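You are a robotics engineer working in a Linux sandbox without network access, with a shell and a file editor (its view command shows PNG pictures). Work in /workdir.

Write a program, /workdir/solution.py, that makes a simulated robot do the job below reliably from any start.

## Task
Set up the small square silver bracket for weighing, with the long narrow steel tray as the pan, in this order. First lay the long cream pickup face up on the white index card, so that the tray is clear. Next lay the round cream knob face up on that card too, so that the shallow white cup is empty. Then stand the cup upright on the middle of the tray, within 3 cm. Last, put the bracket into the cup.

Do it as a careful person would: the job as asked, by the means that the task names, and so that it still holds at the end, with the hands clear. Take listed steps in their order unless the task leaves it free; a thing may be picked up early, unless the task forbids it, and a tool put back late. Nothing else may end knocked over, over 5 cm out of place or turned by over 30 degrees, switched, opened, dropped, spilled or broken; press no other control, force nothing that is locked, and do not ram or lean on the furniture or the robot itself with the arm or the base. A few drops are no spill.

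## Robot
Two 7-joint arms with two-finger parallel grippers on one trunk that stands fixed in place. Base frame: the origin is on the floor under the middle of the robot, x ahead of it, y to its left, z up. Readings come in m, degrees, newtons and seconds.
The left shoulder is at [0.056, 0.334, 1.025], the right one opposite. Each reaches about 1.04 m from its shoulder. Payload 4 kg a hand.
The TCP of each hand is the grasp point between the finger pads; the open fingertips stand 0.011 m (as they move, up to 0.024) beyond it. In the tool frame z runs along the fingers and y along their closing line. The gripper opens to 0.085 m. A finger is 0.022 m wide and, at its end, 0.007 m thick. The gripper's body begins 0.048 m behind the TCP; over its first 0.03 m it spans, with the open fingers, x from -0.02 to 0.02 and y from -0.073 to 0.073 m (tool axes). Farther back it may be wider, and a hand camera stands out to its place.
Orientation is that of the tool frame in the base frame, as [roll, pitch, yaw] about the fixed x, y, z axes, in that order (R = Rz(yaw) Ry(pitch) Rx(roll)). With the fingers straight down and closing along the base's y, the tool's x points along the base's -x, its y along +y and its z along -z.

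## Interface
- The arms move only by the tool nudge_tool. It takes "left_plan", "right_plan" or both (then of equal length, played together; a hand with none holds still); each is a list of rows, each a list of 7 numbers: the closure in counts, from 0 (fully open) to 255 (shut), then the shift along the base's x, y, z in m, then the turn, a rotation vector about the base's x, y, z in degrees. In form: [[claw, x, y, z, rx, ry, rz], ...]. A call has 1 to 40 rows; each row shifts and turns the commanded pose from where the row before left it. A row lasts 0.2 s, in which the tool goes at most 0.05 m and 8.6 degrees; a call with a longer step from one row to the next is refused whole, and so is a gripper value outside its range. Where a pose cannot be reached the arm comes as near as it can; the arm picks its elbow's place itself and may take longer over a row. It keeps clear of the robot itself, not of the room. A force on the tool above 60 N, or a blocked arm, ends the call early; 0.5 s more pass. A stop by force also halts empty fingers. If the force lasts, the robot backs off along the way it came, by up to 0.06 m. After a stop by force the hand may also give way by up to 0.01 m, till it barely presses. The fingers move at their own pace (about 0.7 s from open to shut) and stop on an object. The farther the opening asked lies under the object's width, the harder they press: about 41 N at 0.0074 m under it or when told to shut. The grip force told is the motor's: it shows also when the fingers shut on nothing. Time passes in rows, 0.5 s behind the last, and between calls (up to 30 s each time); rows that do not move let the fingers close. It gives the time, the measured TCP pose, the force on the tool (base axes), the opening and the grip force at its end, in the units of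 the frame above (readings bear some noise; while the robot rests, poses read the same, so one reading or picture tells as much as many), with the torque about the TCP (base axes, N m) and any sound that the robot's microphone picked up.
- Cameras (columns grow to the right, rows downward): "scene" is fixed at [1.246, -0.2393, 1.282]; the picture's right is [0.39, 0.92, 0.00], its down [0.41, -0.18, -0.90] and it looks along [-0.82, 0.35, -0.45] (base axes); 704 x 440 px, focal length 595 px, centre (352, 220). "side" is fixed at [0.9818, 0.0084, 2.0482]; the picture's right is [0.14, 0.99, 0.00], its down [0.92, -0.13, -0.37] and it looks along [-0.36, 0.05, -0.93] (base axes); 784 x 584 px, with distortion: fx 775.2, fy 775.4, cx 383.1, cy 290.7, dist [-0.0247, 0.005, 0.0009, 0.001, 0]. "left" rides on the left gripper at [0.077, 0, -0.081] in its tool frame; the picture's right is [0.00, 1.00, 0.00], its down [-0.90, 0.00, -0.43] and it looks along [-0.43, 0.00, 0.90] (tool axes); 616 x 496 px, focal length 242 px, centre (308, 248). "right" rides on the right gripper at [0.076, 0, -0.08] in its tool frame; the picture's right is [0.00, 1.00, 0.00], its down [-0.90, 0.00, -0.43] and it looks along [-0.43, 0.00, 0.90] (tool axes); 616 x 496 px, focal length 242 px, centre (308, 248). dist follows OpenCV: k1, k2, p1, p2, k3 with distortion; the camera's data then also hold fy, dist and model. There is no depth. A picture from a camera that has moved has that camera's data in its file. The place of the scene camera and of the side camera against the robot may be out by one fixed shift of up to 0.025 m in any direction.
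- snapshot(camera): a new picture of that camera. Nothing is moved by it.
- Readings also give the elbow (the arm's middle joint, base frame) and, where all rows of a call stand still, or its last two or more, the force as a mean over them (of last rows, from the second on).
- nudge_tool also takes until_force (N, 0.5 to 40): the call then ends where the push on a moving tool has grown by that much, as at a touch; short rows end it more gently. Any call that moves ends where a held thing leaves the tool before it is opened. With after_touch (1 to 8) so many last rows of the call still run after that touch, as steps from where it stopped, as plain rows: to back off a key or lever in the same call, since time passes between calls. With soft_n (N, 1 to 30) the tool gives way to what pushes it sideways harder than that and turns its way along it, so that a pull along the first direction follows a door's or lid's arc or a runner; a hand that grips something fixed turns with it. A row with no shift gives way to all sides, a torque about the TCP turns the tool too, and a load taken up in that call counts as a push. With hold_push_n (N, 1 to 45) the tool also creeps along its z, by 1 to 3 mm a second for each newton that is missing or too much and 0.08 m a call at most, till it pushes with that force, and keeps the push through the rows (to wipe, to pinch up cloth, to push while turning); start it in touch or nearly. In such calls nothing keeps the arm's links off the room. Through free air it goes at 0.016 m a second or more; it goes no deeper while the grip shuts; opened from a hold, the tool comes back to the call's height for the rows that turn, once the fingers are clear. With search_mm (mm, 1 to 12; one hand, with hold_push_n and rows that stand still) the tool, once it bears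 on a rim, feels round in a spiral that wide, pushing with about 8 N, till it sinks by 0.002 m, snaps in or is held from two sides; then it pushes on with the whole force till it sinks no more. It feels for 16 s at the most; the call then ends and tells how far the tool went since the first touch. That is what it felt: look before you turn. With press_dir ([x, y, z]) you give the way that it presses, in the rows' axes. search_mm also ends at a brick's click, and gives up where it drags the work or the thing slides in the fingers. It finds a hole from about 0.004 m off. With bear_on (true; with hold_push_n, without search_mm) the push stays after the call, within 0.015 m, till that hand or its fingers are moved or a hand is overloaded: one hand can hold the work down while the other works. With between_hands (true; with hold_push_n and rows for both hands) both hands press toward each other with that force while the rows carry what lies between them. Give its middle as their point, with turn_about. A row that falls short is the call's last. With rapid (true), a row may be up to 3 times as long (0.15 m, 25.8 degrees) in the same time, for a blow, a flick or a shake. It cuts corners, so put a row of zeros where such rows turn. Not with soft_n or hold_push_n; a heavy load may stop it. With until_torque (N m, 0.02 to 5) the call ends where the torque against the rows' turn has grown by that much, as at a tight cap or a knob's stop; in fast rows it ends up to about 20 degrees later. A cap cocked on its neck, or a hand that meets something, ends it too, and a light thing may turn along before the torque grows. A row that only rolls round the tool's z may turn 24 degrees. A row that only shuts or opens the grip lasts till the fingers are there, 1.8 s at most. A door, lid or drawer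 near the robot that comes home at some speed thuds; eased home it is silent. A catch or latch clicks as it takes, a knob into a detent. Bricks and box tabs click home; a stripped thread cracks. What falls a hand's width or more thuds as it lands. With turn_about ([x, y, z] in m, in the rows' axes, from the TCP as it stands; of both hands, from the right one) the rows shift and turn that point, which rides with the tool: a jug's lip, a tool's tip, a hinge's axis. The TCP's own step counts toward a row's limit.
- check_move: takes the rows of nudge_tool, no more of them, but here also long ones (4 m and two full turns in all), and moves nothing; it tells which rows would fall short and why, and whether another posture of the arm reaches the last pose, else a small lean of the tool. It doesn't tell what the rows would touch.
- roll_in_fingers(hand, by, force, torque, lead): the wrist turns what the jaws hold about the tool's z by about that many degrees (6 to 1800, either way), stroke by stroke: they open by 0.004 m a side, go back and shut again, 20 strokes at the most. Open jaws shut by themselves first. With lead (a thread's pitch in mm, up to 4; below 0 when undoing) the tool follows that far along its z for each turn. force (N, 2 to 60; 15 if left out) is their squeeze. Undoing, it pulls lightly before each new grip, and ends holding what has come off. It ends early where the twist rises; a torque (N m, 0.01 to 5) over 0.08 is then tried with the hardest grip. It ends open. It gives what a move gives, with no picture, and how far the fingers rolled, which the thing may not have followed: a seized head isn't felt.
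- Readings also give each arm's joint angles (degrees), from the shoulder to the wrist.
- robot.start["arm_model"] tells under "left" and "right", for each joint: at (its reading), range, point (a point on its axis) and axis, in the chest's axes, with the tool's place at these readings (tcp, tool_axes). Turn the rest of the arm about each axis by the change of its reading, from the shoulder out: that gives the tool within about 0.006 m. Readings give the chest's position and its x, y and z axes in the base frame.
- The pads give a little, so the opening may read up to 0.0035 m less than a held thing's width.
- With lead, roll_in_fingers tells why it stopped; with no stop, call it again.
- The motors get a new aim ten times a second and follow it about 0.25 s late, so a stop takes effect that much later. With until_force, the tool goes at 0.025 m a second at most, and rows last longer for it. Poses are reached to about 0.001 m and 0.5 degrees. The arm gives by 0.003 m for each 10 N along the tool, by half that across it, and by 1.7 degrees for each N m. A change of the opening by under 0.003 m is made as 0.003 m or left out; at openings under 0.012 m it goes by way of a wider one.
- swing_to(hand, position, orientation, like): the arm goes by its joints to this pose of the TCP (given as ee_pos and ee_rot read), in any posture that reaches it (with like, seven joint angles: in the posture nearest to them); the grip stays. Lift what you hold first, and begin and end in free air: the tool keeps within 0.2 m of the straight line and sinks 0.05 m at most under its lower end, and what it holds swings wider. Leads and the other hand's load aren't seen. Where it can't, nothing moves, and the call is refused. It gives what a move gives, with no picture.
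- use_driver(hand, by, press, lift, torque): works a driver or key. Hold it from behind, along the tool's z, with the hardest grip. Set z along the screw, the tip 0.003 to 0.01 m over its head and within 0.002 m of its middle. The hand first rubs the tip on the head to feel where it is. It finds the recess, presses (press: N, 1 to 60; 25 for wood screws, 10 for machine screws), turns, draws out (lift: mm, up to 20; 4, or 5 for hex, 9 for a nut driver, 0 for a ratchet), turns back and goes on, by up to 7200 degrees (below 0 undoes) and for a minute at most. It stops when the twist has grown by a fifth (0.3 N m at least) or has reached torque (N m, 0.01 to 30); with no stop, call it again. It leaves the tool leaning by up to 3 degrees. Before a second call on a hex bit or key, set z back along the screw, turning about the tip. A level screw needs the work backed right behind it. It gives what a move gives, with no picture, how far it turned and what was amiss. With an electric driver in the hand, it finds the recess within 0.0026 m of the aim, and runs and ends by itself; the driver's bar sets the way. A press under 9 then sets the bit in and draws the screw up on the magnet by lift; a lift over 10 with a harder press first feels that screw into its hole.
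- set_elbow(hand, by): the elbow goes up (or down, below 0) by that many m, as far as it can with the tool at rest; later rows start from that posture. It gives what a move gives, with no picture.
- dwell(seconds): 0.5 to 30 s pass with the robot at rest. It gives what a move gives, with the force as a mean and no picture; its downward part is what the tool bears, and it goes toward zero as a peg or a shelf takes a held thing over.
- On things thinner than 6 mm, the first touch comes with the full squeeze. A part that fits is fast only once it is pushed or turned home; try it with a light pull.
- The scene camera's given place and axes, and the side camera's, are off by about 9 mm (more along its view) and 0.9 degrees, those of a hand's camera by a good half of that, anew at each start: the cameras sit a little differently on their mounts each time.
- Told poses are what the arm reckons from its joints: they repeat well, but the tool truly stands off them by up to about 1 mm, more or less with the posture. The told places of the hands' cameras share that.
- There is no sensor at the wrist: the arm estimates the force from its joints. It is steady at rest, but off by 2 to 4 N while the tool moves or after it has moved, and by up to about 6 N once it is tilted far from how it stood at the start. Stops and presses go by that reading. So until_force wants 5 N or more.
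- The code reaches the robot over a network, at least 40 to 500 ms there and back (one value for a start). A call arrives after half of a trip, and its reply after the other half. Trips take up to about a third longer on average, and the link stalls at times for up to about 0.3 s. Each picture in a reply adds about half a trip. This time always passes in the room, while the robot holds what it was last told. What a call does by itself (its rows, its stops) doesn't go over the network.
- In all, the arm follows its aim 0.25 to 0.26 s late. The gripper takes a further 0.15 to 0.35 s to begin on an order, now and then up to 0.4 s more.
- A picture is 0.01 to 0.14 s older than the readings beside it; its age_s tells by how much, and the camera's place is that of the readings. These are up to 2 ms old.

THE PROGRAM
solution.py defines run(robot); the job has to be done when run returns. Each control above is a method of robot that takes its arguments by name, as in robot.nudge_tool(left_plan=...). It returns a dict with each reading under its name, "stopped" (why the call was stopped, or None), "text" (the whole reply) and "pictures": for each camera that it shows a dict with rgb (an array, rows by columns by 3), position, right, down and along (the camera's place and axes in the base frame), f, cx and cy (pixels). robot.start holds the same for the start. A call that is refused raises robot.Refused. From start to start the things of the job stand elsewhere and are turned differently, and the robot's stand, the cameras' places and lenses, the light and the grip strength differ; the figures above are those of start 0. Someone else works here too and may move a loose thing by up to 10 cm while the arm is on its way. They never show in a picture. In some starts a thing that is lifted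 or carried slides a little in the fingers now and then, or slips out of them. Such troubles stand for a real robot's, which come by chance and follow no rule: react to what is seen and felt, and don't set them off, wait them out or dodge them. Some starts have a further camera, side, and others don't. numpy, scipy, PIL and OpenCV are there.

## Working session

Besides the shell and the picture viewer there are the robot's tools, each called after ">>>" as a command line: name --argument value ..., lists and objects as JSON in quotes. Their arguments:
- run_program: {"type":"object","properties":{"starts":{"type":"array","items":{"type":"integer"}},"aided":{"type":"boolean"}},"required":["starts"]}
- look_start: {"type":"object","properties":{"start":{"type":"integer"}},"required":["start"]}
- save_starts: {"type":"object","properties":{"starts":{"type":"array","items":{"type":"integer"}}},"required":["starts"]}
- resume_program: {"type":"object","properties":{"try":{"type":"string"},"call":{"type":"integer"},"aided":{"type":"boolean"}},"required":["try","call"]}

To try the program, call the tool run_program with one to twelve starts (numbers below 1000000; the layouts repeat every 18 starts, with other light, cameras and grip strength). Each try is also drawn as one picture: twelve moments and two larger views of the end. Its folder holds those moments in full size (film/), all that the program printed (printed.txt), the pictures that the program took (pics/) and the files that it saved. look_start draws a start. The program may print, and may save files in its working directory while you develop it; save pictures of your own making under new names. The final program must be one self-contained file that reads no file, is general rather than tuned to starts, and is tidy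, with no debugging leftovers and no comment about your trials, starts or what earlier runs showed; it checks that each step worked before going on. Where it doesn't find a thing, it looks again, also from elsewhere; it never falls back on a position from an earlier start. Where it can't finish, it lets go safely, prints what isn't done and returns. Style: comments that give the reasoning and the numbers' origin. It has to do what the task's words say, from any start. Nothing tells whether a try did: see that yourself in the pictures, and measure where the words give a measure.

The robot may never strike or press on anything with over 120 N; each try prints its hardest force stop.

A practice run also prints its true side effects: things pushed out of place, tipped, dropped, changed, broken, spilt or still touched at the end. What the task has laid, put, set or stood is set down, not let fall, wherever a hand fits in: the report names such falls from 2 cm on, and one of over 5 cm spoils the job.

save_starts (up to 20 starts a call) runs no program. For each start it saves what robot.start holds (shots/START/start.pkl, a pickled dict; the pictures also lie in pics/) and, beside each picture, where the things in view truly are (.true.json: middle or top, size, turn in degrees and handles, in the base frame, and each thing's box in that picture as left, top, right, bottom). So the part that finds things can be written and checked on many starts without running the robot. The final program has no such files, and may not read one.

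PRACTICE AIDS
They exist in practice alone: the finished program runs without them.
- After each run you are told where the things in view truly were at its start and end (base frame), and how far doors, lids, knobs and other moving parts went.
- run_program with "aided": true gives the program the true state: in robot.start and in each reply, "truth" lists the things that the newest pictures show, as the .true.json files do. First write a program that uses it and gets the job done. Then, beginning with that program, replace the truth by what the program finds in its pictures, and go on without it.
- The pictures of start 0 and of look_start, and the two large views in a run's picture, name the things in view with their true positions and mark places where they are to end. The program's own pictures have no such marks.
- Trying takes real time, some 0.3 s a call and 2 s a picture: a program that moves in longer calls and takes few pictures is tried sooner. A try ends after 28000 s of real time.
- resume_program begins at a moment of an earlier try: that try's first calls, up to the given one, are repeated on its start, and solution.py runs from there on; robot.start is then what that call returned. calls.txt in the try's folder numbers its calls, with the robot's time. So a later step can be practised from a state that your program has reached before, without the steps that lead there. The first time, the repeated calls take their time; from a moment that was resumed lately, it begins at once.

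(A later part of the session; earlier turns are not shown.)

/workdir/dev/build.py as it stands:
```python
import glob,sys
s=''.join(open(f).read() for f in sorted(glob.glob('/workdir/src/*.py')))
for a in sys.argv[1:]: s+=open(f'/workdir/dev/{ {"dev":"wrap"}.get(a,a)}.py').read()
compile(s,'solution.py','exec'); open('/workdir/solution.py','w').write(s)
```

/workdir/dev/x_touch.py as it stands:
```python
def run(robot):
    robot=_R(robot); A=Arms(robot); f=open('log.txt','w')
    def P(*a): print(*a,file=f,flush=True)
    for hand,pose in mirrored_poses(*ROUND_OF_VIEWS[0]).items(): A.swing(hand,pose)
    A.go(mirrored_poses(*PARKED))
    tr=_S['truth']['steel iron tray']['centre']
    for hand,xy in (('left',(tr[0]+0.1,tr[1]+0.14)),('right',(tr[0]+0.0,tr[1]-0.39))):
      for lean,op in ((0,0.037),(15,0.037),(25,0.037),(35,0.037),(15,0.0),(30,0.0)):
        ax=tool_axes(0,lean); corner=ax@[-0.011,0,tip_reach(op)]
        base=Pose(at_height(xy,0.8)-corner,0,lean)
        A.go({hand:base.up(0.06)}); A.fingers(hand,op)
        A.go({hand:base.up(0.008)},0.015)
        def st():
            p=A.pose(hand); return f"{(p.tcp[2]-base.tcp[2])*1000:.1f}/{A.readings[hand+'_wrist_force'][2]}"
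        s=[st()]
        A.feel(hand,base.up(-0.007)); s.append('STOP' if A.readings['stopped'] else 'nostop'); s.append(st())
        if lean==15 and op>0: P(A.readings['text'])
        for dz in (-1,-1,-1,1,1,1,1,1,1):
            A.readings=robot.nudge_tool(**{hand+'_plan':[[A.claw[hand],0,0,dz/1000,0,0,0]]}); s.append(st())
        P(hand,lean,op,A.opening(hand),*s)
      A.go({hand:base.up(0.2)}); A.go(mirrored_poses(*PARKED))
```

>>> run_program --starts '[1]' --aided true

```text
start 1: the program crashed; ended at 25 s after 4 calls; force stops 0; side effects: none; picture: runs/008_start1/film.png
truly, at the start (base frame, m): cream spare pickup middle [0.656, 0.128, 0.811], turned 91.0 degrees; white index card middle [0.655, -0.24, 0.8], turned -90.0 degrees; control knob middle [0.675, 0.28, 0.81], turned -90.0 degrees; white parts cup middle [0.675, 0.28, 0.815], turned -90.0 degrees; steel iron tray top [0.655, 0.03, 0.804], turned -90.0 degrees; jack bracket middle [0.764, 0.069, 0.802], turned -128.0 degrees; steel iron tray middle [0.655, 0.03, 0.806], turned -90.0 degrees; nine volt battery middle [0.755, -0.222, 0.808], turned -90.0 degrees
truly, at the end (base frame, m): cream spare pickup middle [0.656, 0.128, 0.811], turned 91.0 degrees; white index card middle [0.655, -0.24, 0.8], turned -90.0 degrees; control knob middle [0.675, 0.28, 0.81], turned -90.0 degrees; white parts cup middle [0.675, 0.28, 0.815], turned -90.0 degrees; steel iron tray top [0.655, 0.03, 0.804], turned -90.0 degrees; jack bracket middle [0.764, 0.069, 0.802], turned -128.0 degrees; steel iron tray middle [0.655, 0.03, 0.806], turned -90.0 degrees; third tuning peg middle [0.948, 0.317, 0.833], turned to 0.0 degrees (shut 0.0, open 360.0); black test probe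 middle [0.995, 0.18, 0.806], turned -90.0 degrees; third string post middle [0.979, 0.317, 0.857], turned to 0.0 degrees (shut 0.0, open 360.0); second tuning peg middle [0.949, 0.351, 0.833], turned to 0.0 degrees (shut 0.0, open 360.0); red test probe middle [0.995, 0.1, 0.806], turned -90.0 degrees; second string post middle [0.979, 0.351, 0.857], turned to 0.0 degrees (shut 0.0, open 360.0); first tuning peg middle [0.949, 0.385, 0.833], turned to 0.0 degrees (shut 0.0, open 360.0); sixth string post middle [1.021, 0.317, 0.857], turned to -0.0 degrees (shut 0.0, open 360.0); sixth tuning peg middle [1.052, 0.317, 0.833], turned to -0.0 degrees (shut 0.0, open 360.0)
truly, parts that move: third tuning peg turns from 0 (shut) to 360 (open) degrees: 0 at the start, 0 to 0 on the way, 0 at the end; second tuning peg turns from 0 (shut) to 360 (open) degrees: 0 at the start, 0 to 0 on the way, 0 at the end; third string post turns from 0 (shut) to 360 (open) degrees: 0 at the start, 0 to 0 on the way, 0 at the end; second string post turns from 0 (shut) to 360 (open) degrees: 0 at the start, 0 to 0 on the way, 0 at the end; first tuning peg turns from 0 (shut) to 360 (open) degrees: 0 at the start, 0 to 0 on the way, 0 at the end; sixth string post turns from 0 (shut) to 360 (open) degrees: -0 at the start, -0 to -0 on the way, -0 at the end; sixth tuning peg turns from 0 (shut) to 360 (open) degrees: -0 at the start, -0 to -0 on the way, -0 at the end
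Traceback (most recent call last):
  File "solution.py", line 1191, in run
    A.go({hand:base.up(0.06)}); A.fingers(hand,op)
    ~~~~^^^^^^^^^^^^^^^^^^^^^^
  File "solution.py", line 844, in go
    raise Trouble(f"the {hand} hand fell short of its pose")
<run_path>.Trouble: the left hand fell short of its pose
```

```bash
cd /workdir && cat runs/008_start1/log.txt | cut -c1-330
```

```text
(no output)
```

```bash
cd /workdir && sed -i "s/('left',(tr\[0\]+0.1,tr\[1\]+0.14))/('left',(tr[0]+0.01,tr[1]+0.39))/" dev/x_touch.py && python3 dev/build.py dev x_touch
```

```text
(no output)
```

>>> run_program --starts '[1]' --aided true

```text
start 1: the program ran to its end; ended at 246 s after 163 calls; force stops 0; side effects: none; picture: runs/009_start1/film.png
truly, at the start (base frame, m): cream spare pickup middle [0.656, 0.128, 0.811], turned 91.0 degrees; white index card middle [0.655, -0.24, 0.8], turned -90.0 degrees; control knob middle [0.675, 0.28, 0.81], turned -90.0 degrees; white parts cup middle [0.675, 0.28, 0.815], turned -90.0 degrees; steel iron tray top [0.655, 0.03, 0.804], turned -90.0 degrees; jack bracket middle [0.764, 0.069, 0.802], turned -128.0 degrees; steel iron tray middle [0.655, 0.03, 0.806], turned -90.0 degrees; nine volt battery middle [0.755, -0.222, 0.808], turned -90.0 degrees
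truly, at the end (base frame, m): cream spare pickup middle [0.656, 0.128, 0.811], turned 91.0 degrees; white index card middle [0.655, -0.24, 0.8], turned -90.0 degrees; control knob middle [0.675, 0.28, 0.81], turned -90.0 degrees; white parts cup middle [0.675, 0.28, 0.815], turned -90.0 degrees; steel iron tray top [0.655, 0.03, 0.804], turned -90.0 degrees; jack bracket middle [0.764, 0.069, 0.802], turned -128.0 degrees; nine volt battery middle [0.755, -0.222, 0.808], turned -90.0 degrees
truly, parts that move: third tuning peg turns from 0 (shut) to 360 (open) degrees: 0 at the start, 0 to 0 on the way, 0 at the end; second tuning peg turns from 0 (shut) to 360 (open) degrees: 0 at the start, 0 to 0 on the way, 0 at the end; third string post turns from 0 (shut) to 360 (open) degrees: 0 at the start, 0 to 0 on the way, 0 at the end; second string post turns from 0 (shut) to 360 (open) degrees: 0 at the start, 0 to 0 on the way, 0 at the end; first tuning peg turns from 0 (shut) to 360 (open) degrees: 0 at the start, 0 to 0 on the way, 0 at the end; sixth string post turns from 0 (shut) to 360 (open) degrees: -0 at the start, -0 to -0 on the way, -0 at the end; sixth tuning peg turns from 0 (shut) to 360 (open) degrees: -0 at the start, -0 to -0 on the way, -0 at the end; ink pad lid turns from 0 (shut) to 115 (open) degrees: -0 at the start, -0 to -0 on the way, -0 at the end
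the force on the tool changed by as much as was asked; the c [([0.6709, 0.4203, 0.825], [1.0, -1.3, 1.0])]
[ 47.2 c20]    feel left 8.9 [0.6709 0.4203 0.825 ] [1.0, -1.3, 1.0]
[ 65.1 c33]    stop: stopped in row 10 (left hand): the force on the tool changed by as much as was asked; the  [([0.6649, 0.4196, 0.8253], [1.7, -0.3, 1.9])]
[ 65.1 c33]    feel left 8.7 [0.6649 0.4196 0.8253] [1.7, -0.3, 1.9]
[ 82.6 c46]    stop: stopped in row 8 (left hand): the force on the tool changed by as much as was asked; the c [([0.6622, 0.4198, 0.8249], [1.9, -0.2, 1.4])]
[ 82.6 c46]    feel left 8.4 [0.6622 0.4198 0.8249] [1.9, -0.2, 1.4]
[101.2 c59]    stop: stopped in row 8 (left hand): the force on the tool changed by as much as was asked; the c [([0.6702, 0.4198, 0.826], [1.3, -0.9, 2.0])]
[101.2 c59]    feel left 8.5 [0.6702 0.4198 0.826 ] [1.3, -0.9, 2.0]
[119.0 c72]    stop: stopped in row 8 (left hand): the force on the tool changed by as much as was asked; the c [([0.6637, 0.4205, 0.8262], [1.0, -0.5, -0.1])]
[119.0 c72]    feel left 8.3 [0.6637 0.4205 0.8262] [1.0, -0.5, -0.1]
[142.4 c87]    stop: stopped in row 9 (right hand): the force on the tool changed by as much as was asked; the  [([0.6663, -0.36, 0.8226], [1.5, -0.1, -0.4])]
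[142.4 c87]    feel left 8.6 [ 0.6663 -0.36    0.8226] [1.5, -0.1, -0.4]
[160.0 c100]    stop: stopped in row 8 (right hand): the force on the tool changed by as much as was asked; the  [([0.6599, -0.3599, 0.8248], [-0.4, 0.4, 1.8])]
[160.0 c100]    feel left 8.6 [ 0.6599 -0.3599  0.8248] [-0.4, 0.4, 1.8]
[177.7 c113]    stop: stopped in row 9 (right hand): the force on the tool changed by as much as was asked; the  [([0.6562, -0.3601, 0.8251], [0.0, -1.7, -0.3])]
[177.7 c113]    feel left 8.4 [ 0.6562 -0.3601  0.8251] [0.0, -1.7, -0.3]
[195.0 c126]    stop: stopped in row 8 (right hand): the force on the tool changed by as much as was asked; the  [([0.6517, -0.3603, 0.8248], [0.0, 0.1, -0.8])]
[195.0 c126]    feel left 8.3 [ 0.6517 -0.3603  0.8248] [0.0, 0.1, -0.8]
[213.6 c139]    stop: stopped in row 8 (right hand): the force on the tool changed by as much as was asked; the  [([0.6601, -0.3597, 0.8258], [-1.6, -0.3, -0.2])]
[213.6 c139]    feel left 8.3 [ 0.6601 -0.3597  0.8258] [-1.6, -0.3, -0.2]
[231.6 c152]    stop: stopped in row 9 (right hand): the force on the tool changed by as much as was asked; the  [([0.6532, -0.3601, 0.826], [-0.1, -0.2, -0.2])]
[231.6 c152]    feel left 8.1 [ 0.6532 -0.3601  0.826 ] [-0.1, -0.2, -0.2]
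```

```bash
cd /workdir && cat runs/009_start1/log.txt | cut -c1-330
```

```text
left 0 0.037 0.038 8.3/-0.1 STOP 1.8/0.7 1.8/1.7 1.8/3.7 1.8/5.2 1.8/3.8 1.8/2.7 1.8/0.8 2.7/-0.5 4.0/-1.2 4.9/-1.0
time_s: 47.2
left_ee_pos: [0.6709, 0.4203, 0.825]
left_ee_rot: [-180.0, -15.1, 0.3]
left_wrist_force: [1.0, -1.3, 1.0]
left_moment: [0.19, 0.25, 0.25]
left_opening: 0.038
left_finger_force: 0.0
left_joint angles: [-8.7, 44.6, 1.8, 85.1, -6.4, 35.6, 14.3]
left_elbow: [0.3509, 0.3799, 1.324]
right_ee_pos: [0.4799, -0.4201, 1.079]
right_ee_rot: [-179.8, -10.4, 0.3]
right_wrist_force: [0.7, 0.5, 0.2]
right_moment: [-0.14, 0.11, 0.07]
right_opening: 0.0853
right_finger_force: 0.0
right_joint angles: [-8.6, 8.9, 6.8, 91.5, -4.3, 69.7, 16.7]
right_elbow: [0.1251, -0.345, 1.4401]
left joints allow a turn about the tool's z of: [210.0, -230.0]
chest position: [-0.0003, 0.0001, 1.0245]
chest axes: [[1.0, 0.0, 0.0], [0.0, 1.0, 0.0], [0.0, 0.0, 1.0]]
stopped in row 9 (left hand): the force on the tool changed by as much as was asked; the commanded pose now lies on the row's line, as far along as the tool got
left 15 0.037 0.038 7.3/-0.1 STOP 1.8/1.0 1.8/1.9 1.8/3.6 1.8/4.8 1.8/3.7 1.8/2.3 1.8/1.4 2.6/-0.2 3.8/-0.1 5.0/-0.1
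left 25 0.037 0.038 8.6/1.0 STOP 1.6/1.9 1.6/2.7 1.6/4.8 1.6/6.5 1.6/5.2 1.6/3.7 1.6/1.9 2.7/0.8 4.0/0.7 4.7/0.1
left 35 0.037 0.038 7.5/0.5 STOP 1.4/1.4 1.3/2.8 1.3/5.3 1.3/6.7 1.3/5.3 1.3/3.7 1.3/2.1 2.3/0.6 3.3/0.2 4.5/0.4
left 15 0.0 0.0 7.9/1.5 STOP 1.5/2.0 1.5/3.0 1.5/5.3 1.5/6.9 1.5/5.6 1.5/4.0 1.5/2.3 2.5/1.3 3.6/1.0 4.7/0.9
left 30 0.0 0.0 7.2/0.4 STOP 1.3/-0.1 1.3/1.5 1.3/4.0 1.3/5.3 1.3/4.2 1.3/2.8 1.3/0.8 2.1/-0.2 3.7/-0.7 4.7/-0.7
right 0 0.037 0.0376 7.7/0.8 STOP 1.6/-0.4 1.5/0.7 1.5/2.6 1.5/4.0 1.5/2.8 1.5/1.6 1.5/-0.1 2.5/-2.3 3.3/-0.7 4.4/-0.8
time_s: 160.0
left_ee_pos: [0.4812, 0.4193, 1.0799]
left_ee_rot: [179.8, -10.5, 0.1]
left_wrist_force: [1.0, -0.8, 0.6]
left_moment: [0.14, 0.1, 0.11]
left_opening: 0.0
left_finger_force: 33.9
left_joint angles: [-13.6, 9.1, 0.6, 91.2, -3.0, 69.7, 14.9]
left_elbow: [0.1232, 0.351, 1.4399]
right_ee_pos: [0.6599, -0.3599, 0.8248]
right_ee_rot: [-179.9, -15.1, -0.1]
right_wrist_force: [-0.4, 0.4, 1.8]
right_moment: [-0.12, 0.09, 0.12]
right_opening: 0.0376
right_finger_force: 0.4
right_joint angles: [-1.7, 42.7, 3.1, 89.2, -5.7, 33.1, 7.9]
right_elbow: [0.346, -0.3441, 1.3339]
right joints allow a turn about the tool's z of: [230.0, -220.0]
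chest position: [-0.0003, 0.0001, 1.0245]
chest axes: [[1.0, 0.0, 0.0], [0.0, 1.0, 0.0], [0.0, 0.0, 1.0]]
stopped in row 8 (right hand): the force on the tool changed by as much as was asked; the commanded pose now lies on the row's line, as far along as the tool got
right 15 0.037 0.0376 7.7/1.1 STOP 1.6/1.8 1.6/3.0 1.5/5.3 1.5/6.9 1.5/5.6 1.5/4.3 1.6/2.5 2.5/0.4 3.7/-0.4 4.7/-0.9
right 25 0.037 0.0376 8.4/-1.1 STOP 1.4/-0.3 1.4/1.0 1.4/3.2 1.4/4.7 1.4/3.3 1.4/2.1 1.4/0.1 2.1/-1.4 3.7/-1.2 4.6/-0.9
right 35 0.037 0.0376 7.9/-1.9 STOP 1.3/-0.8 1.3/0.0 1.3/2.4 1.2/4.0 1.3/2.4 1.3/0.9 1.3/-0.7 2.2/-2.7 3.3/-2.6 4.2/-3.0
right 15 0.0 0.0 7.4/-1.0 STOP 1.3/-0.2 1.2/1.5 1.2/3.5 1.2/5.2 1.2/3.7 1.2/2.3 1.3/0.7 2.1/-0.9 3.5/-0.1 4.6/0.0
right 30 0.0 0.0 7.8/0.1 STOP 1.1/-0.2 1.0/2.4 1.0/4.7 1.0/6.1 1.0/4.7 1.0/3.4 1.0/1.8 1.8/0.3 3.5/-0.5 4.4/0.6
```

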